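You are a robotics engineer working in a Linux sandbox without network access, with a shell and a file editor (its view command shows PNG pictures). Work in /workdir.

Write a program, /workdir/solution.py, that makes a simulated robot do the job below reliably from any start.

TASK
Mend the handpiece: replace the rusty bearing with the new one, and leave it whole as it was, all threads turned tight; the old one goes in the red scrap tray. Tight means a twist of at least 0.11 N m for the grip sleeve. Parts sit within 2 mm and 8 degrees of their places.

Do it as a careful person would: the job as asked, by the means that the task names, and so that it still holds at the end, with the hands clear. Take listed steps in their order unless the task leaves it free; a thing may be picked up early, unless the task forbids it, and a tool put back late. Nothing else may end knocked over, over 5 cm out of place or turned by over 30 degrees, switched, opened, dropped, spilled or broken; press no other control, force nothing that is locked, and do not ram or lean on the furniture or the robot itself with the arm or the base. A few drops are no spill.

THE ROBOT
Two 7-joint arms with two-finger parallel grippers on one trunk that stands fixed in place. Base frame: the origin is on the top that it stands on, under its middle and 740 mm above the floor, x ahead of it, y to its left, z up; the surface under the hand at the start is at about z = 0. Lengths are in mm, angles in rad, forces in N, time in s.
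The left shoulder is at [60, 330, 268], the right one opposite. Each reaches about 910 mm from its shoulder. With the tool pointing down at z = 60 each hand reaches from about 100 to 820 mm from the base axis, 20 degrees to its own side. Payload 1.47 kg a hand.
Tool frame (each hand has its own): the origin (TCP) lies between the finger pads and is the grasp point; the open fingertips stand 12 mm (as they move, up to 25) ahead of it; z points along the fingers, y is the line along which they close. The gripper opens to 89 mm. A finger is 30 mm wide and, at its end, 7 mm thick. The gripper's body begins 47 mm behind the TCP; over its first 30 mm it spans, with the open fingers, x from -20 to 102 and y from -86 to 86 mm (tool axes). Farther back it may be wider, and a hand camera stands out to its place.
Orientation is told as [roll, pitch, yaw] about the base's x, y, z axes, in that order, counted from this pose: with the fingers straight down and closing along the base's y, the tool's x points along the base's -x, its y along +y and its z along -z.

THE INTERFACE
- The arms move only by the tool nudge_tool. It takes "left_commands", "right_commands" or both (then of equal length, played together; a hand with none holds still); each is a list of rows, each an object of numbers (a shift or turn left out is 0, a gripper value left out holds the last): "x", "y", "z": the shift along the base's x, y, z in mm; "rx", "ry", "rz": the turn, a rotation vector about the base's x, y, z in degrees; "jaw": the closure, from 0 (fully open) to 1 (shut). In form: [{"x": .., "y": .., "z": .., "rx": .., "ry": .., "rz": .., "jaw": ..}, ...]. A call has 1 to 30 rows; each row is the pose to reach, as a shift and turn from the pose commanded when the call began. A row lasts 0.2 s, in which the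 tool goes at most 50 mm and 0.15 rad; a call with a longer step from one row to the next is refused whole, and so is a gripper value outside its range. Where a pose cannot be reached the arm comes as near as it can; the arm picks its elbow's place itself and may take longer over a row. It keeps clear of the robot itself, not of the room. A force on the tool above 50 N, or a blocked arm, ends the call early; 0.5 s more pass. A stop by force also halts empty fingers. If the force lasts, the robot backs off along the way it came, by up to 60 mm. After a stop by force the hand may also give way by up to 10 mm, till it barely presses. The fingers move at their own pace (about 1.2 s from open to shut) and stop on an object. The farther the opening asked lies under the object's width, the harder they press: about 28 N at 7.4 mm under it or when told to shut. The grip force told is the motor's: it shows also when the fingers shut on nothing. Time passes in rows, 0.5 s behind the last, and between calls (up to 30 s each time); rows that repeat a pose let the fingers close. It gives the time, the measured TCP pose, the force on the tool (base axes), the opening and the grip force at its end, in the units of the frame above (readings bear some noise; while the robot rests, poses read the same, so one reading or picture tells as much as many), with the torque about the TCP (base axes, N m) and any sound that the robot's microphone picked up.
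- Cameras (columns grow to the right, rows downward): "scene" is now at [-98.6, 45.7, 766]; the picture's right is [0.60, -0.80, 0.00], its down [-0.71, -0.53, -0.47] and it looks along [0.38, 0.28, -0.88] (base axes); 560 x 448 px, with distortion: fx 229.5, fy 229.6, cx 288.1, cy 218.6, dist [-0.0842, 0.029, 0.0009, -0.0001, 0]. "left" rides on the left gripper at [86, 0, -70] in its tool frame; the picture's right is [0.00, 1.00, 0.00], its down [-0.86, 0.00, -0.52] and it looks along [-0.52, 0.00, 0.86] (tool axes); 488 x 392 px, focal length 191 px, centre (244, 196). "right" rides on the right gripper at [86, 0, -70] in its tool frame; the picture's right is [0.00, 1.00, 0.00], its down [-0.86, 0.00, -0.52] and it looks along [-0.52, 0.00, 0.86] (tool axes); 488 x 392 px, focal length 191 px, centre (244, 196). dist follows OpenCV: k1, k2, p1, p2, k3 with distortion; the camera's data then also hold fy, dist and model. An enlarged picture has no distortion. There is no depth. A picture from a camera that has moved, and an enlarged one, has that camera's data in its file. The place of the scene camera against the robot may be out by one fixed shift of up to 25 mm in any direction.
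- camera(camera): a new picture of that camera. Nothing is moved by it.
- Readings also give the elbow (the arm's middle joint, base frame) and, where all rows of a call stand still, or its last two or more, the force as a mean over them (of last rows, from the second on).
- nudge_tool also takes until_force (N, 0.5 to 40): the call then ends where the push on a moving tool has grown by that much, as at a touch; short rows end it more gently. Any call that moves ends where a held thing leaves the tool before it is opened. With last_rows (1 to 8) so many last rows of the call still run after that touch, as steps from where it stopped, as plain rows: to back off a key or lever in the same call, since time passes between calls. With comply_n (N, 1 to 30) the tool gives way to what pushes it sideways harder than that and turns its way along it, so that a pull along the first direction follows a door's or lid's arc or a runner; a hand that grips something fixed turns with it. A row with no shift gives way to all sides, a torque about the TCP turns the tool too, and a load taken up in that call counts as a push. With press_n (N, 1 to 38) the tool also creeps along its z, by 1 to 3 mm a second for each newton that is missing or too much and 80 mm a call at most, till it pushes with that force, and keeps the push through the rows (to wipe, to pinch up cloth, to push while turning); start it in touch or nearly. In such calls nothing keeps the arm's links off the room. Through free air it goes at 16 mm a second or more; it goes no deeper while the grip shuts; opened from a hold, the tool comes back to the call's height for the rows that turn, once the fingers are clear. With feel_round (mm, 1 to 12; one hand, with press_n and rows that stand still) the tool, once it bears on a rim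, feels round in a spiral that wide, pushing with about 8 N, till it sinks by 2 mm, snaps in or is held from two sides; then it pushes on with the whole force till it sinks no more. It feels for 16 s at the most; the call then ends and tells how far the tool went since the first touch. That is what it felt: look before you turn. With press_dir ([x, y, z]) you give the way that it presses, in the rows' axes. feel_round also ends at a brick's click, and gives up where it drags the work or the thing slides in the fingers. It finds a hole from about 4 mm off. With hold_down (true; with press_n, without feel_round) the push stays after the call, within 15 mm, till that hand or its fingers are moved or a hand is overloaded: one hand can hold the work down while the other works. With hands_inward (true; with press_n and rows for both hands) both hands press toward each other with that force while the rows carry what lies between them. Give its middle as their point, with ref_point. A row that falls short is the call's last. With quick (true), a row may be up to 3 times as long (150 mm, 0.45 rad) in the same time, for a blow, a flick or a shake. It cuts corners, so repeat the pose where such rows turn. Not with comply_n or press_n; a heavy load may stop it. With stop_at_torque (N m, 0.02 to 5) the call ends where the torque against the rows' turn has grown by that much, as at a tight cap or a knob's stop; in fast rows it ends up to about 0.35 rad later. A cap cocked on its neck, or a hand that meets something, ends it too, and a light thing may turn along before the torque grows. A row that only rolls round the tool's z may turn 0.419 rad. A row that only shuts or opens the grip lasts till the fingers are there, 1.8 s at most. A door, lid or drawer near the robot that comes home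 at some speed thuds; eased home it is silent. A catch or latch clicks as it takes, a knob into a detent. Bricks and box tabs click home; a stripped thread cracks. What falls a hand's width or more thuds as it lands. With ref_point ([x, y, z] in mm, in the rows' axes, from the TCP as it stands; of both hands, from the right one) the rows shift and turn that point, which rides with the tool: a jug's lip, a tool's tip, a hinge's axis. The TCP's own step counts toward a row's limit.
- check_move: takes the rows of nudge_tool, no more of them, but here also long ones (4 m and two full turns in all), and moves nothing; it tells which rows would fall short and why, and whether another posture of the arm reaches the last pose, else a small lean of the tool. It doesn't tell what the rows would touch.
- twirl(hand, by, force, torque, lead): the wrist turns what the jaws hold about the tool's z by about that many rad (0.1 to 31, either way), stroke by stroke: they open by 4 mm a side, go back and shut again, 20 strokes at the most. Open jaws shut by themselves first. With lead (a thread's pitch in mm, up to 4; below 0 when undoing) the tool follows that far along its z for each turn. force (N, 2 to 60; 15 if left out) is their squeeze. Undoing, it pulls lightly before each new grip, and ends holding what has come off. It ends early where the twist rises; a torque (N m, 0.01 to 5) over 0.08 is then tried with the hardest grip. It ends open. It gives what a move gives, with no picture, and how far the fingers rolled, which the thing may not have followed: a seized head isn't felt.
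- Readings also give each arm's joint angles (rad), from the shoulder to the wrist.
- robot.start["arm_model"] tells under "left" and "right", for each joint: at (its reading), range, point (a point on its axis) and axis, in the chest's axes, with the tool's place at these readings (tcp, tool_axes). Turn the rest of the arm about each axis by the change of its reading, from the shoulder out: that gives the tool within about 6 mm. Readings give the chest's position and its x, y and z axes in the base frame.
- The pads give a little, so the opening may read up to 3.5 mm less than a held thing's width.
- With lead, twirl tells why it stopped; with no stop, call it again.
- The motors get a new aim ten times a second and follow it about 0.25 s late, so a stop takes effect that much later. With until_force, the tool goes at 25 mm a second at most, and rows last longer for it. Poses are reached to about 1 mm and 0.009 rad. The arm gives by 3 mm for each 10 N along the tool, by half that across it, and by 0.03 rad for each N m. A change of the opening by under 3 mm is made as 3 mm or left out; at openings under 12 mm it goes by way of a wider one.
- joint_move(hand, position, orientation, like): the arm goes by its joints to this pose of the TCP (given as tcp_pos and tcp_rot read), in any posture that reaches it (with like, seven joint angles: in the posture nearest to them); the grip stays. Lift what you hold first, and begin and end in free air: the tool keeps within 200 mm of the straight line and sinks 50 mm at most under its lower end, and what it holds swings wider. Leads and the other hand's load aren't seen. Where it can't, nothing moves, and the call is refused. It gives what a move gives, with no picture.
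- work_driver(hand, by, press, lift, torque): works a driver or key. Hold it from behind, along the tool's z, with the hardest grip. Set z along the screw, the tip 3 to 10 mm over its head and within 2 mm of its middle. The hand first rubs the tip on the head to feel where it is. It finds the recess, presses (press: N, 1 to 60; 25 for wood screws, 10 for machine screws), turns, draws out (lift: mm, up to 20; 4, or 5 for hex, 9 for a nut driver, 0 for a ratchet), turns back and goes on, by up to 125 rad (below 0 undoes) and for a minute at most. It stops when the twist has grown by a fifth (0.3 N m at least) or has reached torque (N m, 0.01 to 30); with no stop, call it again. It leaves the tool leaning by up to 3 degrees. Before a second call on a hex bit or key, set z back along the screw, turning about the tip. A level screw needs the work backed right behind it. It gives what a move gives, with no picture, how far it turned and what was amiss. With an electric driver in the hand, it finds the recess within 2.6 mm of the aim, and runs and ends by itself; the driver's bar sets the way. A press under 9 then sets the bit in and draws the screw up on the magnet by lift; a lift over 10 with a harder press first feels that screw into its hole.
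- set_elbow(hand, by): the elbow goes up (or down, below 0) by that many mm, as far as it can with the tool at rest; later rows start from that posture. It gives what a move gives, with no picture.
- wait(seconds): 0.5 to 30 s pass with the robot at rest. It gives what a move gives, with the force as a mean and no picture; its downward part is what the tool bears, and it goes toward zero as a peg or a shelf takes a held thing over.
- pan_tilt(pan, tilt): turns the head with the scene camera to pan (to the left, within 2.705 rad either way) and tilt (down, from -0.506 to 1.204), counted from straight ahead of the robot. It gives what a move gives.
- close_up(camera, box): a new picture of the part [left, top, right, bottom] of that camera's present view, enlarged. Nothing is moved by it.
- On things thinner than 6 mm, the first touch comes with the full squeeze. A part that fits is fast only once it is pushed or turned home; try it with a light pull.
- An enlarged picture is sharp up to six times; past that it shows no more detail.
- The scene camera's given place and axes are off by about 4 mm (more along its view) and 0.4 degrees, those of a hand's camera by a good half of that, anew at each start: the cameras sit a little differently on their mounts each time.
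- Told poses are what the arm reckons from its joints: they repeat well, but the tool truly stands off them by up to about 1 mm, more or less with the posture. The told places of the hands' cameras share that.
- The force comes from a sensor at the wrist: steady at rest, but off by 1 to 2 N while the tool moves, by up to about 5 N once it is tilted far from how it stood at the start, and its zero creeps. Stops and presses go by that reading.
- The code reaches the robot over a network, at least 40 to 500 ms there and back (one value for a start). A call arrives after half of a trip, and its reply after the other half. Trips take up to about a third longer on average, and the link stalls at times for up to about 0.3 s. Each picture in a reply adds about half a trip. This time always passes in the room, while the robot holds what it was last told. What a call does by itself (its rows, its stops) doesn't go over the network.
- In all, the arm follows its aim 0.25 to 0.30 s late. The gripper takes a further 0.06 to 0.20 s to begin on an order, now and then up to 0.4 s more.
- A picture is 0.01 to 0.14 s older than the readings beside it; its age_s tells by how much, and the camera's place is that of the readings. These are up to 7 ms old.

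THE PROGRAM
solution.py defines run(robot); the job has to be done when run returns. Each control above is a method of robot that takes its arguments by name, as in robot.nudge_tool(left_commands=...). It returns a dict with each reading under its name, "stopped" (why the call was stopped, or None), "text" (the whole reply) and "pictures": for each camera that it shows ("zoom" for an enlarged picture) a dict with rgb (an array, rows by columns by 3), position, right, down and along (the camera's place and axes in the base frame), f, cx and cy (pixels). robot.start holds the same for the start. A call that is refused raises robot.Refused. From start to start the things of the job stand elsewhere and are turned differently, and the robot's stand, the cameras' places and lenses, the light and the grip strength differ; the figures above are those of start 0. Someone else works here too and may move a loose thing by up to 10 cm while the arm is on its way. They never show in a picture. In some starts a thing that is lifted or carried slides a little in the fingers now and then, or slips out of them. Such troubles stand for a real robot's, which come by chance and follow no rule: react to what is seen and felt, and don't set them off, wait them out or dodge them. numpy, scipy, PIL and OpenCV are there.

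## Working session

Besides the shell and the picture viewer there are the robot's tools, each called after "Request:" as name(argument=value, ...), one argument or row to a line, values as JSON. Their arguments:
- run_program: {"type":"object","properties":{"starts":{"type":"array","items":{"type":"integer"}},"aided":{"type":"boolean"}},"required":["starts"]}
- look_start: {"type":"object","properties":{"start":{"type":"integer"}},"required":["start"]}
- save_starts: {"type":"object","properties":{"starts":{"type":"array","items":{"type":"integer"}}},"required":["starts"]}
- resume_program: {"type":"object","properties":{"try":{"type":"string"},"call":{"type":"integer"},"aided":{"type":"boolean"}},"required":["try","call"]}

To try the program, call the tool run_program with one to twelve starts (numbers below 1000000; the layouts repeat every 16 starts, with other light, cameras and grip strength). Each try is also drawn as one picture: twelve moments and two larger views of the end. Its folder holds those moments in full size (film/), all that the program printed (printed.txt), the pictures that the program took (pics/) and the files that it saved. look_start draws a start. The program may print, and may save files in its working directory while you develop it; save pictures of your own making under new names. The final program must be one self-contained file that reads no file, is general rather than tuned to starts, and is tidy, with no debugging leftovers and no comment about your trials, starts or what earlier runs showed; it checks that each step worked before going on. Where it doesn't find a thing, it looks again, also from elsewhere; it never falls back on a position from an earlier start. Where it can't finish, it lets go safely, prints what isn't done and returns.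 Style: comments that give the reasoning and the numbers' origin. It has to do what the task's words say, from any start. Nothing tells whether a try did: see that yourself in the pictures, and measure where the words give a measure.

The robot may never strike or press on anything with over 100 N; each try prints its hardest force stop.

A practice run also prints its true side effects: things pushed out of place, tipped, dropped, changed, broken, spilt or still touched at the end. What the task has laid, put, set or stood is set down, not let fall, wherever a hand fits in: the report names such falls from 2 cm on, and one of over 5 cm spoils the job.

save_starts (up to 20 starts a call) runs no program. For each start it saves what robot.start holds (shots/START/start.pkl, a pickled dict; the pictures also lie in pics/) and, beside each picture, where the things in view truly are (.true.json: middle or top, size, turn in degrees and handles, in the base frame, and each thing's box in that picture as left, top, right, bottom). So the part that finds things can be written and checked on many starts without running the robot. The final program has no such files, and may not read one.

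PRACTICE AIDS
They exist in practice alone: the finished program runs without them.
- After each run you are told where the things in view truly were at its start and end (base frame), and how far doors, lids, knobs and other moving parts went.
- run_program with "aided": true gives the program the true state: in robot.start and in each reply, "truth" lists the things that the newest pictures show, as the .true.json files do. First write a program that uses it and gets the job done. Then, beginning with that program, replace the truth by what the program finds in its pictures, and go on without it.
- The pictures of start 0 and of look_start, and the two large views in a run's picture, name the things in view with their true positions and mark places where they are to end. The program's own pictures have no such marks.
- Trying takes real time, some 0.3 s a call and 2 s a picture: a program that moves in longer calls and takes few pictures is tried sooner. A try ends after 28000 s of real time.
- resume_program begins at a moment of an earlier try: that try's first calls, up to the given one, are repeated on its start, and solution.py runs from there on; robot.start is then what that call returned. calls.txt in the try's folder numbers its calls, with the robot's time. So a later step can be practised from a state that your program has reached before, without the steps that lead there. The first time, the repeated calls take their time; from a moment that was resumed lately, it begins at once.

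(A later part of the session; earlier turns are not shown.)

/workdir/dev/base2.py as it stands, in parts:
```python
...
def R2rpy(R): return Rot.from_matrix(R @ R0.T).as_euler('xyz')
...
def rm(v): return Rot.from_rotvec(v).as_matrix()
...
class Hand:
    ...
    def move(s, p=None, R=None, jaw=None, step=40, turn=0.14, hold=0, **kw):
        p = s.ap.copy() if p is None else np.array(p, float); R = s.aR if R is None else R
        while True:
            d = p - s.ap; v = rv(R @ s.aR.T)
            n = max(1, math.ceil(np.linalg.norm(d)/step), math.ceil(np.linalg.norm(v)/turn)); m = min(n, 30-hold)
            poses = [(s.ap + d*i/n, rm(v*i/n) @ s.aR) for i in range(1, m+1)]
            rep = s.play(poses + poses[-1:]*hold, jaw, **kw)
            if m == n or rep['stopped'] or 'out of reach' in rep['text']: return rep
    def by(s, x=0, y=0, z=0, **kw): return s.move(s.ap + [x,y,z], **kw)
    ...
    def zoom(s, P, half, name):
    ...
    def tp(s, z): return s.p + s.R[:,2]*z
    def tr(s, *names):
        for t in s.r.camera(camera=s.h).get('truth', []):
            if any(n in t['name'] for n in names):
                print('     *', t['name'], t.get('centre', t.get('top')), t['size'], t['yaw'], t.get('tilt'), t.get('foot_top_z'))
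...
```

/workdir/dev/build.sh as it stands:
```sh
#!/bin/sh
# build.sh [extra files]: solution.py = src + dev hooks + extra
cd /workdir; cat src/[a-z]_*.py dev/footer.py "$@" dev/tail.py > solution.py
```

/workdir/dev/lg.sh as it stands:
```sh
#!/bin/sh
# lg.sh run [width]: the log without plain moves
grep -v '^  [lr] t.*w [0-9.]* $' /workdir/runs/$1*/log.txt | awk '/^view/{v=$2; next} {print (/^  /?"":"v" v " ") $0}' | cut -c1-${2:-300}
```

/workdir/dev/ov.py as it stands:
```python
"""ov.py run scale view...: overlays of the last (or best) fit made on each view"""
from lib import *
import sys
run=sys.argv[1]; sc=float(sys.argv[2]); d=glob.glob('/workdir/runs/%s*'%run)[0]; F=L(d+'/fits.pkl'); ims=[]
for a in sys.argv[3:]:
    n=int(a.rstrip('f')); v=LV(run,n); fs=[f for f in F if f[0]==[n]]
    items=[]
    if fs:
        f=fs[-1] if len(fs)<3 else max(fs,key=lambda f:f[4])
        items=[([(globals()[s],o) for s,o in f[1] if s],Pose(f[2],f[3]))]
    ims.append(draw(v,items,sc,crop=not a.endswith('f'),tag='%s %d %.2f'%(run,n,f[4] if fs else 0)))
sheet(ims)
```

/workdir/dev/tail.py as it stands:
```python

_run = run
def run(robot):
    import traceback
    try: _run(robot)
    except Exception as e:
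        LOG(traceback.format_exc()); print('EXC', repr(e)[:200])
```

Request:
run_program(
  starts=[3,4],
  aided=true,
)

```text
start 3: the program ran to its end; ended at 515 s after 289 calls; force stops 0; side effects: hp collar is still touched; picture: runs/028_start3/film.png
truly, at the start (base frame, mm): new bearing middle [284.0, 269.0, 21.0], turned -53.0 degrees; grip sleeve middle [265.0, 172.0, 118.0], turned -90.0 degrees; dust cap middle [265.0, 172.0, 156.0], turned -90.0 degrees; scrap top [196.0, 107.0, 4.0], turned 47.0 degrees
truly, at the end (base frame, mm): new bearing middle [265.0, 172.0, 157.0], turned -107.0 degrees; brass collar middle [265.0, 173.0, 164.0], turned -89.0 degrees; grip sleeve middle [274.0, 53.0, 32.0], turned 92.0 degrees; scrap top [197.0, 107.0, 4.0], turned 47.0 degrees; red scrap tray middle [197.0, 107.0, 10.0], turned 47.0 degrees; parts board middle [310.0, 261.0, 13.0], turned -53.0 degrees; yellow lower cast middle [249.0, -57.0, 17.0], turned -90.0 degrees; handpiece leaflet middle [584.0, 172.0, 133.0], turned -90.0 degrees; upper articulator frame middle [403.0, -100.0, 10.0], turned -90.0 degrees; black mounting plate middle [250.0, -152.0, 7.0], turned -90.0 degrees
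EXC Trouble('the collar does not go on')

start 4: the program ran to its end; ended at 22 s after 10 calls; force stops 0; side effects: none; picture: runs/028_start4/film.png
truly, at the start (base frame, mm): grip sleeve middle [215.0, 422.0, 118.0], turned -90.0 degrees; dust cap middle [215.0, 422.0, 156.0], turned -90.0 degrees; scrap top [106.0, 592.0, 4.0], turned 3.0 degrees; lower articulator frame middle [250.0, -20.0, 14.0], turned -90.0 degrees; red post middle [364.0, -136.0, 50.0], turned -90.0 degrees; articulator leaflet middle [579.0, -20.0, 133.0], turned -90.0 degrees; upper articulator frame middle [353.0, 150.0, 10.0], turned -90.0 degrees; cross bar middle [385.0, -20.0, 4.0], turned -90.0 degrees
truly, at the end (base frame, mm): new bearing middle [302.0, 488.0, 21.0], turned -104.0 degrees; grip sleeve middle [215.0, 422.0, 118.0], turned -90.0 degrees; dust cap middle [215.0, 422.0, 156.0], turned -90.0 degrees; scrap top [106.0, 592.0, 4.0], turned 3.0 degrees; handpiece leaflet middle [534.0, 422.0, 133.0], turned -90.0 degrees; parts board middle [312.0, 463.0, 13.0], turned -104.0 degrees; flask clamp middle [245.0, -685.0, 103.0], turned -90.0 degrees
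EXC Refused('row 1 steps farther than a row can; nothing moved')
```

```bash
cd /workdir; dev/lg.sh 028_start3
```

```text
v2 holder [556.0, 8.0, 0.0] 0.55 [572.82, 20.69, 0.0] 0.14
v3 holder [264.0, 170.0, 0.0] 0.36 [264.38, 170.84, 0.0] 0.64
v3 board [310.0, 260.0, 0.0] 0.77
v3 tray [194.0, 106.0, 0.0] 0.85
v4 board fits [0.16, 0.2, 0.74, 0.26]
v5 first [262.85, 168.75, 0.0] 0.72
v11 fits [[262.4, 169.05, 0.73], [265.23, 168.19, 0.65], [268.56, 169.75, 0.6], [268.85, 173.19, 0.7], [265.54, 174.76, 0.43], [263.8, 175.08, 0.4]]
v11 mount [264.86, 172.13, -3.7, 1.8, 0.22] [264.72, 172.66, 0.01] [1.05, -2.2] 0.64 [-3.56, 1.29, 0.29] [-3.91, -1.76, -0.09]
v11 ==== step left
v12 axis [0.04, -0.02, -0.0] 0.65
v12 ease 202.8:-0.2(0) 203.8:-0.3(0) 205.0:-0.6(0) 205.6:-0.3(1) 206.7:-0.2(0) 207.6:-0.6(0) 208.8:-0.5(0)
v13 held bur [-0.4, -0.31, 59.96] tilt [0.72, 0.35] 0.72
v14 board again [309.17, 261.73, 0.0] 0.84
v15 board fits [0.16, 0.15, 0.74, 0.19]
v16 held bur [-0.52, -0.22, 59.96] tilt [0.83, 0.23] 0.67
v17 block [-0.57, 0.2, 0.0] 0.34
v17 bur in block 9.64
v17 ==== step left
v18 axis [-0.26, 0.01, 0.0] 0.73
  l t106 [265.7, 171.8, 182.8] b-38 tilt [-2.0, 2.0] F [-3.3, 0.4, -1.3] q137 [0.7, -0.1, 0.1] w 13.1 heard: pop
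v18 ease 176.2:0.0(1) 176.2:-2.8(2) 176.2:-5.2(3) 176.2:-7.5(4) 176.2:-8.7(3) 176.2:-10.1(3) 182.8:-1.3(3)
v19 held dust cap [-0.64, -0.01, 25.3] tilt [1.95, 0.29] 0.77
v19 spot cost 115.06
v20 held dust cap [-0.51, -0.0, 25.1] tilt [2.06, 0.22] 0.73
v20 set down dust cap 0.3
v20 ==== step left
v21 axis [-0.12, -0.08, -0.0] 0.7
  l t211 [264.8, 172.1, 125.0] b162 tilt [9.0, 5.0] F [0.0, 0.5, -0.3] q137 [-0.1, 0.8, 3.0] w 35.9 fingers rolled: -16.074 | strokes: 7
  l t229 [264.3, 172.0, 130.5] b162 tilt [10.0, 7.0] F [0.1, 0.2, -0.6] q137 [-0.2, 0.9, 2.9] w 23.9 fingers rolled: -3.142 | strokes: 2 | stopped: it has come off its thread and is still held
v21 ease 130.5:-0.4(0) 131.2:-0.2(0) 132.1:-0.3(0) 133.3:-0.3(0) 134.1:-0.2(0) 134.9:-0.3(0) 135.8:-0.2(0) 137.8:-0.4(0)
  l t250 [264.6, 172.1, 211.8] b-38 tilt [-4.0, 1.0] F [0.1, 0.4, -0.3] q137 [0.6, 0.1, -0.0] w 23.9 left hand out of reach, approached as far as the arm can: row 1
v22 held grip sleeve [2.91, 0.74, 36.13] tilt [-1.93, -0.35] 0.67
v22 spot cost 118.66
v23 held grip sleeve [-0.37, -0.17, 36.28] tilt [0.62, 0.6] 0.7
v23 set down grip sleeve -0.08
v23 ==== step left
v24 axis [0.25, 0.29, 0.0] 0.75
v24 ease 156.0:0.0(0) 157.2:0.1(0) 158.0:0.0(0) 158.8:-0.1(0) 159.7:-0.2(0) 160.6:-0.1(0) 161.7:-0.1(0) 162.5:-0.2(0)
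v25 held collar [0.31, 0.05, 26.72] tilt [-1.05, 0.09] 0.84
v25 spot cost 124.37
v26 held collar [0.13, 0.03, 26.91] tilt [-0.85, 0.16] 0.79
v26 set down collar -0.21
v26 ==== step left
v27 axis [0.09, 0.04, -0.0] 0.76
v27 ease 146.1:0.0(1) 146.1:-2.9(1) 146.1:-8.0(3) 146.1:-10.6(5) 146.2:-13.5(4) 146.4:-15.1(5) 147.5:-17.0(4) 148.3:-16.7(4) 151.1:-15.6(3) 153.1:-16.3(3)
v27 ease 153.1:-16.3(3) 154.6:-16.4(3) 155.7:-16.4(3) 158.0:-16.0(2) 160.3:-15.3(2)
v27 ease 160.3:-15.3(2) 162.0:-15.4(2) 163.9:-13.6(1) 164.2:-15.3(2) 165.8:-15.2(2) 167.4:-14.5(2)
v27 ease 167.4:-14.5(2) 169.3:-14.2(1) 169.7:-15.2(2) 171.7:-15.7(2) 173.1:-15.2(2) 174.5:-15.5(2)
v27 ease 174.5:-15.5(2) 175.8:-15.2(2) 177.5:-16.2(3) 179.7:-13.5(2) 187.2:0.2(0)
v28 held rusty bearing [0.36, 0.07, 22.02] tilt [-1.67, 0.76] 0.63
v29 tray again [198.0, 108.0, 0.0] 0.83
v30 held rusty bearing [0.1, -0.12, 22.12] tilt [-3.76, -1.04] 0.49
v30 set down rusty bearing 6.88
v30 ==== step left
v31 board again [309.49, 260.95, 0.0] 0.69
v32 board fits [0.15, 0.18, 0.71, 0.18]
v33 pick new bearing [0.03, 0.36, 0.0] 0.93
v34 held new bearing [-0.31, 0.03, 22.11] tilt [-1.74, -0.03] 0.77
v35 held new bearing [-0.53, 0.02, 22.32] tilt [-1.54, 0.06] 0.74
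v36 axis [0.07, -0.08, -0.0] 0.76
v36 entry new bearing 159.48
v36 ease 181.8:-0.1(0) 181.8:-0.1(0) 181.8:2.5(1) 181.8:4.5(2) 181.7:4.5(2) 181.7:6.7(3) 181.7:6.4(3) 181.7:7.1(2) 181.7:9.4(2) 181.6:9.5(3) 181.6:11.1(4)
v36 RIM
  l t433 [266.0, 172.3, 178.7] b-37 tilt [-14.0, -4.0] F [-9.7, -6.4, 8.6] q137 [0.5, 0.2, -0.1] w 12.3 the left tool went since the first touch: [0.4, 0.0, -2.7]
v36 down new bearing 156.39
v36 ease 178.7:8.5(12) 178.7:9.7(7) 178.7:11.9(7) 178.7:13.4(5)
v36 press from 187.2
v36 ease 187.2:0.7(1) 187.1:2.6(1) 187.0:7.2(3) 186.7:8.7(3) 186.5:10.4(2) 186.4:15.4(6) 186.4:15.9(3) 186.3:20.1(5) 186.2:21.3(4) 185.4:21.4(3) 184.9:23.8(4) 184.9:25.7(4) 184.8:29.9(6) 184.8:31.1(5) 185.0:32.7(5) 184.9:36.4(8)
v36 pressed 30.9 
  l t468 [264.8, 172.2, 184.9] b-39 tilt [11.0, 0.0] F [0.3, 0.7, 0.7] q137 [0.5, 0.2, -0.1] w 7.2 stopped in row 5 (left hand): the held thing left the tool; the commanded pose is now the measured one
v37 ==== step left
v38 pick collar [0.14, 0.17, 0.0] 0.93
v39 held collar [0.09, 0.02, 26.85] tilt [-0.61, 0.04] 0.72
v40 held collar [-0.06, 0.06, 27.01] tilt [-0.44, -0.29] 0.89
v41 axis [-0.11, 0.09, 0.0] 0.33
v41 entry collar 159.99
v41 ease 187.0:0.6(0) 187.0:0.2(0) 187.0:2.3(0) 186.9:4.9(2) 186.9:4.9(2) 186.9:6.4(2) 186.9:6.4(2) 186.9:8.0(1) 186.8:9.9(2) 186.8:10.1(2)
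v41 RIM
  l t515 [264.1, 173.3, 186.0] b-38 tilt [20.0, -24.0] F [0.7, -0.7, -0.1] q137 [0.5, 0.1, -0.1] w 12.0 the left tool went since the first touch: [-0.7, 1.4, -0.8] | stopped in row 4 (left hand): it sank and bears again, or is held from two sides; the commanded pose is now the measured one
v41 Traceback (most recent call last):
  File "solution.py", line 1053, in run
    try: _run(robot)
         ~~~~^^^^^^^
  File "solution.py", line 1010, in run
    Job(robot).work()
    ~~~~~~~~~~~~~~~^^
  File "solution.py", line 1004, in work
    ready(); self.fetch(part); self.put_on(part)
                               ~~~~~~~~~~~^^^^^^
  File "solution.py", line 830, in put_on
    raise Trouble('the %s does not go on' % part.name)
v41 <run_path>.Trouble: the collar does not go on
v41 
```

```bash
cd /workdir
grep -n "t3[0-9][0-9] .*w 12\.\|t4[0-5][0-9] .*w \(26\|7\)" runs/028_start3/log.txt | sed -n '1,3p;$p' | cut -c1-140; grep -n -A7 "^view 27" runs/028_start3/log.txt | cut -c1-140;  grep -n -B6 "^press from" runs/028_start3/log.txt | cut -c1-140; awk '($2>312 && $2<326) || ($2>434 && $2<452)' runs/028_start3/calls.txt | tr '\n' ';'
```

```text
182:  l t300 [388.3, 190.1, 26.7] b-86 tilt [0.0, -2.0] F [0.3, 0.5, 0.1] q137 [0.7, -0.2, -1.1] w 12.0 
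195:  l t315 [265.1, 172.0, 146.1] b-38 tilt [1.0, 2.0] F [-0.2, -0.1, -0.3] q137 [0.5, 0.1, -0.1] w 12.7 
196:  l t316 [265.1, 172.0, 146.1] b-38 tilt [1.0, 2.0] F [1.1, -0.2, -3.2] q137 [0.5, 0.1, -0.1] w 12.7 
311:  l t459 [265.4, 173.1, 184.9] b-38 tilt [21.0, -4.0] F [-2.1, 2.2, 25.1] q137 [0.5, 0.2, -0.1] w 7.6 
191:view 27
192-axis [0.09, 0.04, -0.0] 0.76
193-  l t310 [265.2, 172.4, 221.8] b-38 tilt [1.0, 2.0] F [0.2, 0.5, 0.1] q137 [0.5, 0.1, -0.1] w 26.0 
194-  l t314 [265.2, 172.1, 146.1] b-38 tilt [1.0, 2.0] F [0.4, 0.4, -0.3] q137 [0.5, 0.1, -0.1] w 26.0 
195-  l t315 [265.1, 172.0, 146.1] b-38 tilt [1.0, 2.0] F [-0.2, -0.1, -0.3] q137 [0.5, 0.1, -0.1] w 12.7 
196-  l t316 [265.1, 172.0, 146.1] b-38 tilt [1.0, 2.0] F [1.1, -0.2, -3.2] q137 [0.5, 0.1, -0.1] w 12.7 
197-  l t318 [265.1, 172.0, 146.1] b-38 tilt [1.0, 2.0] F [3.1, -1.5, -8.3] q137 [0.5, 0.1, -0.1] w 12.7 
198-  l t319 [265.1, 172.0, 146.1] b-38 tilt [1.0, 2.0] F [4.3, -2.5, -10.9] q137 [0.5, 0.1, -0.1] w 12.7 
294-ease 178.7:8.5(12) 178.7:9.7(7) 178.7:11.9(7) 178.7:13.4(5)
295-  l t439 [265.8, 172.2, 178.6] b-38 tilt [-5.0, -3.0] F [0.7, 0.6, -0.6] q137 [0.5, 0.2, -0.1] w 26.4 
296-  l t440 [266.1, 175.5, 190.2] b-38 tilt [10.0, 3.0] F [0.7, 0.4, -0.6] q137 [0.5, 0.2, -0.1] w 26.4 
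297-  l t441 [266.2, 175.4, 190.4] b-38 tilt [8.0, 4.0] F [0.9, 0.5, -0.6] q137 [0.5, 0.2, -0.1] w 6.8 
298-  l t442 [265.5, 174.1, 192.4] b-38 tilt [11.0, 4.0] F [0.9, 0.2, -0.6] q137 [0.5, 0.2, -0.1] w 6.8 
299-  l t444 [265.9, 173.8, 187.2] b-38 tilt [8.0, 4.0] F [0.4, 0.6, 0.1] q137 [0.5, 0.2, -0.1] w 6.8 
300:press from 187.2
154 313.8 s nudge_tool;155 315.2 s nudge_tool;156 316.4 s nudge_tool;157 317.6 s nudge_tool;158 319.0 s nudge_tool;159 320.4 s nudge_tool;160 321.8 s nudge_tool;161 323.2 s nudge_tool;162 324.6 s nudge_tool;231 435.0 s nudge_tool;232 436.2 s nudge_tool;233 437.4 s nudge_tool;234 439.0 s nudge_tool;235 439.8 s nudge_tool;236 441.0 s nudge_tool;237 442.0 s nudge_tool;238 443.7 s nudge_tool;239 444.9 s nudge_tool;240 446.1 s nudge_tool;241 447.5 s nudge_tool;242 448.9 s nudge_tool;243 450.3 s nudge_tool;244 451.7 s nudge_tool;
```

```bash
cd /workdir && cat dev/base2.py > solution.py; cat >> solution.py <<'E'
def run(robot):
    a = Hand(robot,'left')
    def sh(t): print(t, a.p, 'yaw %.0f'%np.degrees(R2rpy(a.R)[2]), a.F, a.T, a.w)
    sh('start')
    for i in range(3):
        a.by(x=0.12*a.F[0], y=0.12*a.F[1], z=1.0, step=1, hold=2, free=False); sh('pull')
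    R=a.aR.copy()
    for d in (20,40,0,-40,0):
        a.move(a.ap, rm([0,0,np.radians(d)])@R, hold=2, free=False); sh('roll')
    for k in range(4):
        a.move(a.ap+[0.12*a.F[0],0.12*a.F[1],3], rm([0,0,np.radians(50*(-1)**k)])@R, hold=2, free=False); sh('both')
E
```

```text
(no output)
```

Request:
resume_program(
  try="runs/028_start3",
  call=155,
  aided=true,
)

```text
start 3: the program ran to its end; ended at 343 s after 12 calls; force stops 0; side effects: hp rusty is still touched; picture: runs/029_start3/film.png
truly, at the start (base frame, mm): new bearing middle [284.0, 269.0, 21.0], turned -53.0 degrees; grip sleeve middle [265.0, 172.0, 118.0], turned -90.0 degrees; dust cap middle [265.0, 172.0, 156.0], turned -90.0 degrees; scrap top [196.0, 107.0, 4.0], turned 47.0 degrees
truly, at the end (base frame, mm): new bearing middle [284.0, 269.0, 21.0], turned -53.0 degrees; grip sleeve middle [274.0, 53.0, 32.0], turned 92.0 degrees; scrap top [196.0, 107.0, 4.0], turned 47.0 degrees; red scrap tray middle [196.0, 107.0, 10.0], turned 47.0 degrees; parts board middle [310.0, 261.0, 13.0], turned -53.0 degrees; yellow lower cast middle [249.0, -57.0, 17.0], turned -90.0 degrees; handpiece leaflet middle [584.0, 172.0, 133.0], turned -90.0 degrees; upper articulator frame middle [403.0, -100.0, 10.0], turned -90.0 degrees; black mounting plate middle [250.0, -152.0, 7.0], turned -90.0 degrees
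start [265.  172.  145.9] yaw 142 [-0.2 -0.1 -0.3] [-0.13  0.06  0.  ] 12.7
pull [265.  172.  145.9] yaw 142 [ 1.8 -0.6 -3. ] [-0.13  0.    0.  ] 12.7
pull [265.  172.  145.9] yaw 142 [ 2.6 -1.1 -5.9] [-0.15  0.    0.  ] 12.7
pull [265.  172.  145.9] yaw 142 [ 3.8 -2.1 -8.5] [-0.16 -0.01  0.01] 12.7
roll [265.1 172.2 147. ] yaw 162 [ 0.2  2.7 -8.2] [-0.07  0.03  0.02] 12.7
roll [265.3 172.1 147.6] yaw -178 [ 0.5  0.6 -6.5] [-0.11  0.    0.02] 12.7
roll [265.4 171.9 148.6] yaw 142 [ 0.8  0.8 -6.2] [-0.1   0.   -0.03] 12.7
roll [265.3 171.9 149. ] yaw 102 [-2.9 -1.1 -3. ] [-0.15  0.07  0.03] 12.7
roll [265.2 171.8 149.3] yaw 142 [ 0.1  0.2 -3.8] [-0.13  0.03  0.05] 12.7
both [265.2 172.3 150.5] yaw -168 [ 1.2  3.4 -8.5] [-0.06 -0.01 -0.03] 12.7
both [265.1 172.1 153.7] yaw 92 [-2.6 -1.8 -8.6] [-0.16  0.06  0.02] 12.7
both [265.1 172.3 156.9] yaw -168 [ 1.1  0.6 -9.5] [-0.13  0.03  0.04] 12.7
both [265.1 172.  160. ] yaw 92 [-2.6 -1.4 -6.4] [-0.14  0.1   0.03] 12.7
```

```bash
cd /workdir && grep -B2 "^entry new" runs/028_start3/log.txt | cut -c1-200; awk '($2>400 && $2<418)' runs/028_start3/calls.txt | tr '\n' ';'; cat dev/base2.py > solution.py; cat >> solution.py <<'E'
def run(robot):
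    a = Hand(robot,'left')
    def sh(t): print(t, a.p, 'yaw %.0f'%np.degrees(R2rpy(a.R)[2]), a.F, a.T[2], a.w, a.last.get('heard') or '')
    sh('start')
    R=a.aR.copy()
    for k in range(22):
        dz=-np.clip((12-a.F[2])*0.3+1.5,0,3)
        a.move(a.ap+[0.12*a.F[0],0.12*a.F[1],dz], rm([0,0,np.radians(35*(-1)**k)])@R, hold=2, free=False); sh('both')
    a.zoom(a.tp(20),40,'z'); a.tr('new')
E
```

```text
  l t401 [265.7, 171.9, 187.2] b-38 tilt [3.0, 0.0] F [0.3, 0.2, 0.1] q137 [0.5, 0.2, -0.1] w 12.7 
  l t405 [265.3, 172.4, 181.8] b-38 tilt [3.0, 0.0] F [0.8, 0.2, 0.0] q137 [0.5, 0.2, -0.1] w 12.7 
entry new bearing 159.48
218 401.1 s nudge_tool;219 404.6 s nudge_tool;220 405.8 s nudge_tool;221 407.0 s nudge_tool;222 408.2 s nudge_tool;223 409.4 s nudge_tool;224 410.6 s nudge_tool;225 411.8 s nudge_tool;226 413.0 s nudge_tool;227 414.2 s nudge_tool;228 415.4 s nudge_tool;229 416.6 s nudge_tool;
```

Request:
resume_program(
  try="runs/028_start3",
  call=219,
  aided=true,
)

```text
start 3: the program ran to its end; ended at 466 s after 24 calls; force stops 0; side effects: hp bearing is still touched; picture: runs/030_start3/film.png
truly, at the start (base frame, mm): new bearing middle [284.0, 269.0, 21.0], turned -53.0 degrees; grip sleeve middle [265.0, 172.0, 118.0], turned -90.0 degrees; dust cap middle [265.0, 172.0, 156.0], turned -90.0 degrees; scrap top [196.0, 107.0, 4.0], turned 47.0 degrees
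truly, at the end (base frame, mm): new bearing middle [265.0, 172.0, 127.0], turned -133.0 degrees; brass collar middle [388.0, 190.0, 4.0], turned -138.0 degrees; trimming bur middle [326.0, 273.0, 36.0], turned -120.0 degrees; grip sleeve middle [274.0, 53.0, 32.0], turned 92.0 degrees; dust cap middle [375.0, 136.0, 5.0], turned -89.0 degrees; rusty bearing middle [195.0, 105.0, 7.0], turned 152.0 degrees; scrap top [197.0, 107.0, 4.0], turned 47.0 degrees; red scrap tray middle [197.0, 107.0, 10.0], turned 47.0 degrees; parts board middle [310.0, 261.0, 13.0], turned -53.0 degrees; yellow lower cast middle [249.0, -57.0, 17.0], turned -90.0 degrees; handpiece leaflet middle [584.0, 172.0, 133.0], turned -90.0 degrees; upper articulator frame middle [403.0, -100.0, 10.0], turned -90.0 degrees; black mounting plate middle [250.0, -152.0, 7.0], turned -90.0 degrees
start [265.4 171.7 180.5] yaw 142 [ 0.3  0.6 -0.2] 0.0 12.3 
both [265.4 172.1 180.1] yaw 177 [-1.8  3.2  4.9] -0.02 12.3 
both [265.1 171.7 178.6] yaw 107 [-4.   4.2  8.7] 0.03 12.3 
both [265.6 172.1 176.6] yaw 177 [-3.4  1.7  9.9] -0.03 12.3 
both [265.2 171.9 174.9] yaw 107 [-4.2  1.6  9.9] 0.04 12.3 
both [265.4 172.2 173.6] yaw 177 [0.4 1.  8. ] -0.03 12.3 
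both [265.2 171.8 171.4] yaw 107 [-1.   1.2 10.2] 0.03 12.3 
both [265.7 172.3 169. ] yaw 177 [-0.2  1.9 10.2] -0.04 12.3 
both [265.2 171.8 167.1] yaw 107 [-0.6  0.5  9.9] 0.04 12.3 
both [265.6 172.  164.8] yaw 177 [-0.5  1.8 10.4] -0.04 12.3 
both [265.3 171.8 163. ] yaw 107 [-1.6  0.7 10. ] 0.04 12.3 
both [265.5 172.3 160.8] yaw 177 [-0.4  1.8 10.3] -0.02 12.3 
both [264.9 171.8 158.8] yaw 107 [-0.2 -2.2  9. ] 0.04 12.3 
both [265.7 172.3 156.9] yaw 177 [-0.5  2.4 10.6] -0.04 12.3 
both [265.2 172.  154.7] yaw 107 [-0.6 -1.6  9.5] 0.03 12.3 
both [265.6 172.4 152.7] yaw 177 [-0.4  1.8 10.7] -0.03 12.3 
both [264.9 172.1 151. ] yaw 107 [-0.4 -1.7  9.3] 0.04 12.3 
both [265.4 172.2 148.4] yaw 177 [-0.5  2.6 10.9] -0.04 12.3 
both [264.9 172.2 146.7] yaw 107 [-0.8 -0.6  9.6] 0.04 12.3 
both [265.1 172.5 144.6] yaw 177 [2.9 0.5 8.7] -0.03 12.3 
both [264.8 172.1 141.8] yaw 107 [-0.5 -0.9  9.2] 0.05 12.7 
both [265.4 172.3 139.1] yaw 177 [ 0.6 -1.4  8. ] -0.04 12.3 
both [264.9 171.9 137.1] yaw 107 [-0.9 -1.1 10. ] 0.08 12.7 
     * new bearing [265.0, 172.0, 127.0] [13.0, 12.0, 5.0] -133.0 0 [124.0, 129.0]
```

```bash
cd /workdir; ls; wc -l src/*; cat src/a_head.py src/b_shapes.py src/c_vision.py
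```

```text
dev
pics
py
runs
shots
solution.py
src
start0
   46 src/a_head.py
   80 src/b_shapes.py
  198 src/c_vision.py
   48 src/d_plan.py
  127 src/e_arm.py
  196 src/f_job.py
  313 src/g_steps.py
    2 src/z_run.py
 1010 total
"""Replace the rusty bearing of a dental handpiece and put the handpiece together again.

Lengths are in mm, forces in N, angles in rad. Heights count from the bench top.
"""
import itertools
import math

import cv2
import numpy as np
from scipy.optimize import least_squares
from scipy.spatial.transform import Rotation

UP = np.array([0.0, 0.0, 1.0])
FINGERTIP = 25.0    # the fingertips stand this far ahead of the TCP at openings up to 26 mm


class Trouble(Exception):
    """A step could not be done."""


def turn(vector):
    """The rotation matrix of a rotation vector."""
    return Rotation.from_rotvec(vector).as_matrix()


def turn_vector(matrix):
    return Rotation.from_matrix(matrix).as_rotvec()


def wrap(angle):
    return (angle + math.pi) % (2 * math.pi) - math.pi


def unit(vectors):
    return vectors / np.linalg.norm(vectors, axis=-1, keepdims=True)


def at(place, height):
    return np.array([place[0], place[1], height], float)


def apart(a, b):
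    """The distance between two places, seen from above."""
    return math.hypot(a[0] - b[0], a[1] - b[1])


# ------------------------------------------------------------------------------------------------
# Shapes. Each gives the edges that an eye would see, as points and tangents in its own frame.
# The sizes are the parts' own, as measured in enlarged pictures.
# ------------------------------------------------------------------------------------------------

class Turned:
    """A part of revolution that stands on its origin."""

    def __init__(self, outline, bore, circles):
        self.z, self.r = np.array(outline, float).T      # (height, outer radius) from the foot up
        self.bore = bore                                 # radius of the hole through it
        self.circles = circles                           # (height, radius) of its sharp edges
        self.height, self.radius = self.z[-1], self.r.max()

    def edges(self, eye):
        points, tangents = [], []
        for z, r in self.circles:
            a = np.linspace(0, 2 * math.pi, int(12 + 8 * r), endpoint=False)
            points.append(np.c_[r * np.cos(a), r * np.sin(a), np.full_like(a, z)])
            tangents.append(np.c_[-np.sin(a), np.cos(a), 0 * a])
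        # The outline against the background: where the line of sight grazes the surface.
        z = np.arange(self.z[0] + 0.4, self.height - 0.3, max(0.7, self.height / 45))
        r = np.interp(z, self.z, self.r)
        slope = (np.interp(z + 0.2, self.z, self.r) - np.interp(z - 0.2, self.z, self.r)) / 0.4
        cosine = (r + slope * (eye[2] - z)) / max(math.hypot(eye[0], eye[1]), 1e-3)
        z, r, slope, cosine = (v[np.abs(cosine) < 0.95] for v in (z, r, slope, cosine))
        for side in (-1, 1):
            a = math.atan2(eye[1], eye[0]) + side * np.arccos(cosine)
            points.append(np.c_[r * np.cos(a), r * np.sin(a), z])
            tangents.append(unit(np.c_[slope * np.cos(a), slope * np.sin(a), np.ones_like(a)]))
        return np.vstack(points), np.vstack(tangents)

    def contains(self, points):
        r = np.hypot(points[..., 0], points[..., 1])
        outer = np.interp(points[..., 2], self.z, self.r, left=0, right=0)
        return (r < outer - 0.12) & (r > self.bore)


class Slab:
    """A block with cut corners that stands on its origin; only its upper rim shows well."""

    def __init__(self, length, width, height, corner):
        self.half, self.height, self.corner = np.array([length, width]) / 2, height, corner

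    def edges(self, eye):
        (u, v), c = self.half, self.corner
        ring = np.array([(u, v - c), (u - c, v), (c - u, v), (-u, v - c),
                         (-u, c - v), (c - u, -v), (u - c, -v), (u, c - v)])
        points, tangents = [], []
        for a, b in zip(ring, np.roll(ring, -1, axis=0)):
            count = max(1, round(24 * np.linalg.norm(b - a) / (u + v)))
            for share in (np.arange(count) + 0.5) / count:
                points.append(at(a + share * (b - a), self.height))
                tangents.append(at(unit(b - a), 0))
        return np.array(points), np.array(tangents)

    def contains(self, points):
        flat = np.abs(points[..., :2])
        return ((flat < self.half - 0.2).all(-1) & (flat.sum(-1) < self.half.sum() - self.corner - 0.2)
                & (points[..., 2] > 0) & (points[..., 2] < self.height - 0.2))


MOTOR = Turned([(50, 13), (86, 13), (86.01, 8.25), (92, 8.25), (92.01, 6.2), (97, 6.2), (97.01, 4.65),
                (124, 4.65)], 0, [(86, 13), (124, 4.65)])
SPINDLE = Turned([(124, 3), (160.5, 3), (161, 2.5)], 0, [(160.5, 3), (161, 2.5), (161, 1.9)])
RUSTY_RING = Turned([(0, 6.5), (5, 6.5)], 3.0, [(0, 6.5), (5, 6.5), (5, 3.3)])
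SEALED_RING = Turned([(0, 6.5), (5, 6.5)], 3.0, [(0, 6.5), (5, 6.5), (5, 5.6), (5, 4.1)])
BRASS_RING = Turned([(0, 6), (7.5, 6), (8, 5.5)], 3.1, [(0, 6), (7.5, 6), (8, 3.7), (7.4, 3.1)])
TUBE = Turned([(0, 12.3), (20, 12), (28, 11.5), (40, 10.75), (52, 9.5), (64, 7.0)], 3.2,
              [(0, 12.3), (64, 7.0), (64, 3.4)])
NOSE = Turned([(0, 6.3), (7.3, 6.3), (10, 4.8)], 3.1, [(0, 6.3), (10, 4.8), (10, 3.1)])
CUTTER = Turned([(0, 1.175), (39, 1.175), (41, 2.5), (44, 3.2), (47, 3.0), (50, 2.0), (52, 0.5)], 0,
                [(0, 1.175), (30, 1.175), (32, 1.175)])
PLATE = Slab(84, 76, 8, 4)
BLOCK = Slab(20, 20, 26, 3)
FUNNEL = Turned([(25.9, 0), (26, 0)], 0, [(26, 3.5)])
PEG = Turned([(8, 4.5), (18, 4.5), (18.01, 2.5), (23, 2.5)], 0, [(18, 4.5), (23, 2.5)])
TRAY = Slab(90, 70, 20, 3)


# ------------------------------------------------------------------------------------------------
# Seeing: pictures, and shapes fitted to their edges.
# ------------------------------------------------------------------------------------------------

MOUNT_DOUBT = np.array([2.0] * 3 + [0.003] * 3)    # a hand camera sits about 2 mm and 0.25 degrees off


class View:
    """An enlarged picture of a hand camera, with the tool's pose and the camera's mounting error."""

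    def __init__(self, picture, arm):
        self.rgb = np.asarray(picture['rgb'], np.float32)
        self.focal, self.centre = picture['f'], np.array([picture['cx'], picture['cy']]) - 0.5
        # The camera's pose is reckoned from the tool's, as it is the tool that must meet what is seen.
        self.tcp, self.tool, self.opening = arm.tcp, arm.tool, arm.opening
        self.lens, self.lens_axes = arm.lens, arm.lens_axes
        self.remount(arm.mount)
        # The square root evens out the grain between dark and bright places.
        self.tone = cv2.GaussianBlur(np.sqrt(self.rgb + 4), (0, 0), 1.0)
        gx, gy = (cv2.Sobel(self.tone, cv2.CV_32F, *order) / 8 for order in ((1, 0), (0, 1)))
        power = (gx * gx + gy * gy).sum(-1)
        self.grain = math.sqrt(max(np.median(power), 1e-4))
        # Edge directions as doubled angles, so that dark-to-light and light-to-dark count alike,
        # and scaled by the contrast around, so that faint edges count nearly as much as bold ones.
        self.grainlines = (np.dstack([(gx * gx - gy * gy).sum(-1), 2 * (gx * gy).sum(-1)])
                           / (cv2.GaussianBlur(power, (0, 0), 2.5) + (2.5 * self.grain) ** 2)[..., None])

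    def remount(self, mount):
        """Correct the told camera pose by a shift and a turn in the tool's axes."""
        self.eye = self.tcp + self.tool @ (self.lens + mount[:3])
        self.axes = self.tool @ turn(mount[3:]) @ self.lens_axes

    def project(self, points):
        local = (points - self.eye) @ self.axes
        return self.centre + self.focal * local[..., :2] / np.maximum(local[..., 2:], 1)

    def inside(self, pixels, margin=0):
        size = np.array(self.rgb.shape[1::-1])
        return ((pixels >= margin) & (pixels <= size - 1 - margin)).all(-1)

    def in_fingers(self, points):
        """Whether points lie in the fingers (30 wide, 9 thick at the tip, thicker behind) or their pads."""
        x, y, z = np.moveaxis((points - self.tcp) @ self.tool, -1, 0)
        side = np.abs(y) - self.opening / 2
        return (np.abs(x) < 15) & (z < FINGERTIP) & (side > -0.4) & (side < 9 + 0.5 * (FINGERTIP - z))

    def outline(self, points, tangents):
        """The pixels of edge points and the normals of the edges there."""
        pixels = self.project(points)
        along = unit(self.project(points + 0.05 * tangents) - pixels + 1e-9)
        return pixels, np.c_[-along[:, 1], along[:, 0]]

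    def snap(self, pixels, normals, reach):
        """How far along its normal the nearest clear edge lies from each pixel, and how clear it is."""
        steps = np.arange(-reach - 1.5, reach + 1.6, 0.5)
        along = np.c_[normals[:, 1], -normals[:, 0]]
        line = pixels[:, None] + steps[:, None] * normals[:, None]
        tone = sum(sample(self.tone, line + k * along[:, None]) for k in (-2, 0, 2)) / 3
        slope = np.linalg.norm(tone[:, 2:] - tone[:, :-2], axis=-1)
        middle = slope[:, 1:-1]
        peaks = middle * ((middle >= slope[:, :-2]) & (middle > slope[:, 2:]))
        best = np.argmax(peaks * np.exp(-(steps[2:-2] / reach) ** 2), axis=1)
        rows = np.arange(len(pixels))
        before, top, after = (slope[rows, best + k] for k in (0, 1, 2))
        fine = np.clip((after - before) / np.maximum(2 * (2 * top - before - after), 1e-6), -0.5, 0.5)
        peak = peaks[rows, best]
        return steps[best + 2] + 0.5 * fine, peak ** 2 / (peak ** 2 + (2 * self.grain) ** 2)


def sample(image, pixels):
    pixels = pixels.astype(np.float32)
    return cv2.remap(image, pixels[..., 0], pixels[..., 1], cv2.INTER_LINEAR)


def doubled(normals):
    return np.c_[normals[:, 0] ** 2 - normals[:, 1] ** 2, 2 * normals[:, 0] * normals[:, 1]]


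class Pose:
    """Where a thing stands and how it is turned; `match` tells how well it fitted a picture."""

    def __init__(self, origin, axes=None, match=0.0):
        self.origin = np.array(origin, float)
        self.axes = np.eye(3) if axes is None else axes
        self.match = match

    def __call__(self, points):
        return self.origin + np.asarray(points, float) @ self.axes.T

    def moved(self, step):
        """Shifted along and turned about its own axes."""
        return Pose(self(step[:3]), self.axes @ turn(step[3:]))

    def edges(self, pieces, view):
        """The edges of the pieces that show in the view, in the pieces' own frame."""
        eye = (view.eye - self.origin) @ self.axes
        found = [(shape.edges(eye - offset), offset) for shape, offset in pieces]
        points = np.vstack([p + offset for (p, _), offset in found])
        tangents = np.vstack([t for (_, t), _ in found])
        rays = points + np.geomspace(0.3, 300, 110)[:, None, None] * unit(eye - points)
        hidden = [shape.contains(rays - offset) for shape, offset in pieces] + [view.in_fingers(self(rays))]
        shown = ~np.any(hidden, axis=(0, 1)) & view.inside(view.project(self(points)), 4)
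        return points[shown], tangents[shown]

    def outline(self, edges, view):
        return view.outline(self(edges[0]), edges[1] @ self.axes.T)


def agreement(view, pieces, pose):
    """The share of the pieces' outline that runs along edges of the picture: 0 by chance, 1 at best."""
    pixels, normals = pose.outline(pose.edges(pieces, view), view)
    if len(pixels) < 20:
        return 0.0
    lines = sample(view.grainlines, pixels[None])[0]
    return float(np.clip((lines * doubled(normals)).sum(-1), -1, 1).mean())


def search(view, pieces, pose, span, keep=4):
    """The likeliest poses within +-span (shifts, turns) of a pose, by trying a lattice of them."""
    edges = pose.edges(pieces, view)
    if len(edges[0]) < 20:
        return []
    edges = tuple(e[::1 + len(e) // 250] for e in edges)
    pixels = view.project(pose(edges[0]))
    # The lattice is as fine in pixels along each free direction, with about 8000 points at most.
    travel = np.array([np.linalg.norm(view.project(pose.moved(step)(edges[0])) - pixels, axis=1).mean()
                       for step in np.diag(span)])
    pitch = 2.0
    while np.prod(2 * np.ceil(travel / pitch - 1e-6) + 1) > 8000:
        pitch *= 1.15
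    ticks = [np.linspace(-s, s, 2 * int(np.ceil(t / pitch - 1e-6)) + 1) for s, t in zip(span, travel)]
    shifts = np.array(list(itertools.product(*ticks[:3])))
    lines = cv2.GaussianBlur(view.grainlines, (0, 0), 0.5 * pitch)
    steps, scores = [], []
    for rotation in itertools.product(*ticks[3:]):
        turned = pose.moved(np.r_[0, 0, 0, rotation])
        normals = turned.outline(edges, view)[1]
        tried = view.project(turned(edges[0]) + (shifts @ pose.axes.T)[:, None])
        scores.append((sample(lines, tried) * doubled(normals)).sum((1, 2)))
        steps.append(np.c_[shifts, np.tile(rotation, (len(shifts), 1))])
    steps, scores = np.vstack(steps), np.concatenate(scores)
    cells = steps * travel / np.maximum(span, 1e-9) / pitch
    found = []
    while len(found) < keep and np.isfinite(scores).any():
        best = np.argmax(scores)
        found.append((pose.moved(steps[best]), pitch))
        scores[np.abs(cells - cells[best]).max(1) < 2.5] = -np.inf
    return found


def refine(views, pieces, pose, sigma, reach, mount=None):
    """Draw a pose onto the edges near its outline; sigma is its doubt (0 holds a direction fixed).

    Given a guess at the camera's mounting error, that is solved for too and returned with the pose.
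    """
    sigma = np.r_[sigma, MOUNT_DOUBT * (mount is not None)]
    free = sigma > 0
    state = np.zeros(12)

    def apply(values):
        state[free] = values * sigma[free]
        if mount is not None:
            for view in views:
                view.remount(state[6:])
        return pose.moved(state[:6])

    def misfit(values):
        now = apply(values)
        gaps = [((view.project(now(points)) - goals) * normals).sum(1) * weights
                for view, points, goals, normals, weights in pairs]
        return np.r_[np.concatenate(gaps), values]

    values = np.r_[np.zeros(6), np.zeros(6) if mount is None else mount / MOUNT_DOUBT][free]
    for window in (reach, max(reach / 2, 2.5), 2.5, 2.0, 2.0):
        now, pairs = apply(values), []
        for view in views:
            edges = now.edges(pieces, view)
            if len(edges[0]) >= 20:
                pixels, normals = now.outline(edges, view)
                gap, clear = view.snap(pixels, normals, window)
                # Far edges are likely other things' edges. Neighbouring points err alike, so each
                # counts as good to only about 3 px.
                weights = clear / np.hypot(1, 2 * gap / window) / 3
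                pairs.append((view, edges[0], pixels + gap[:, None] * normals, normals, weights))
        if pairs:
            values = least_squares(misfit, values, method='lm', max_nfev=40).x
    result = apply(values)
    result.match = float(np.mean([agreement(view, pieces, result) for view in views]))
    return result, state[6:]


def fit(view, pieces, pose, span):
    """The pose within +-span (shifts, turns) at which the pieces fit the view best."""
    span = np.array(span, float)
    fits = [refine([view], pieces, start, span, 1.5 * pitch)[0] for start, pitch in search(view, pieces, pose, span)]
    return max(fits, key=lambda found: found.match, default=Pose(pose.origin, pose.axes))
```

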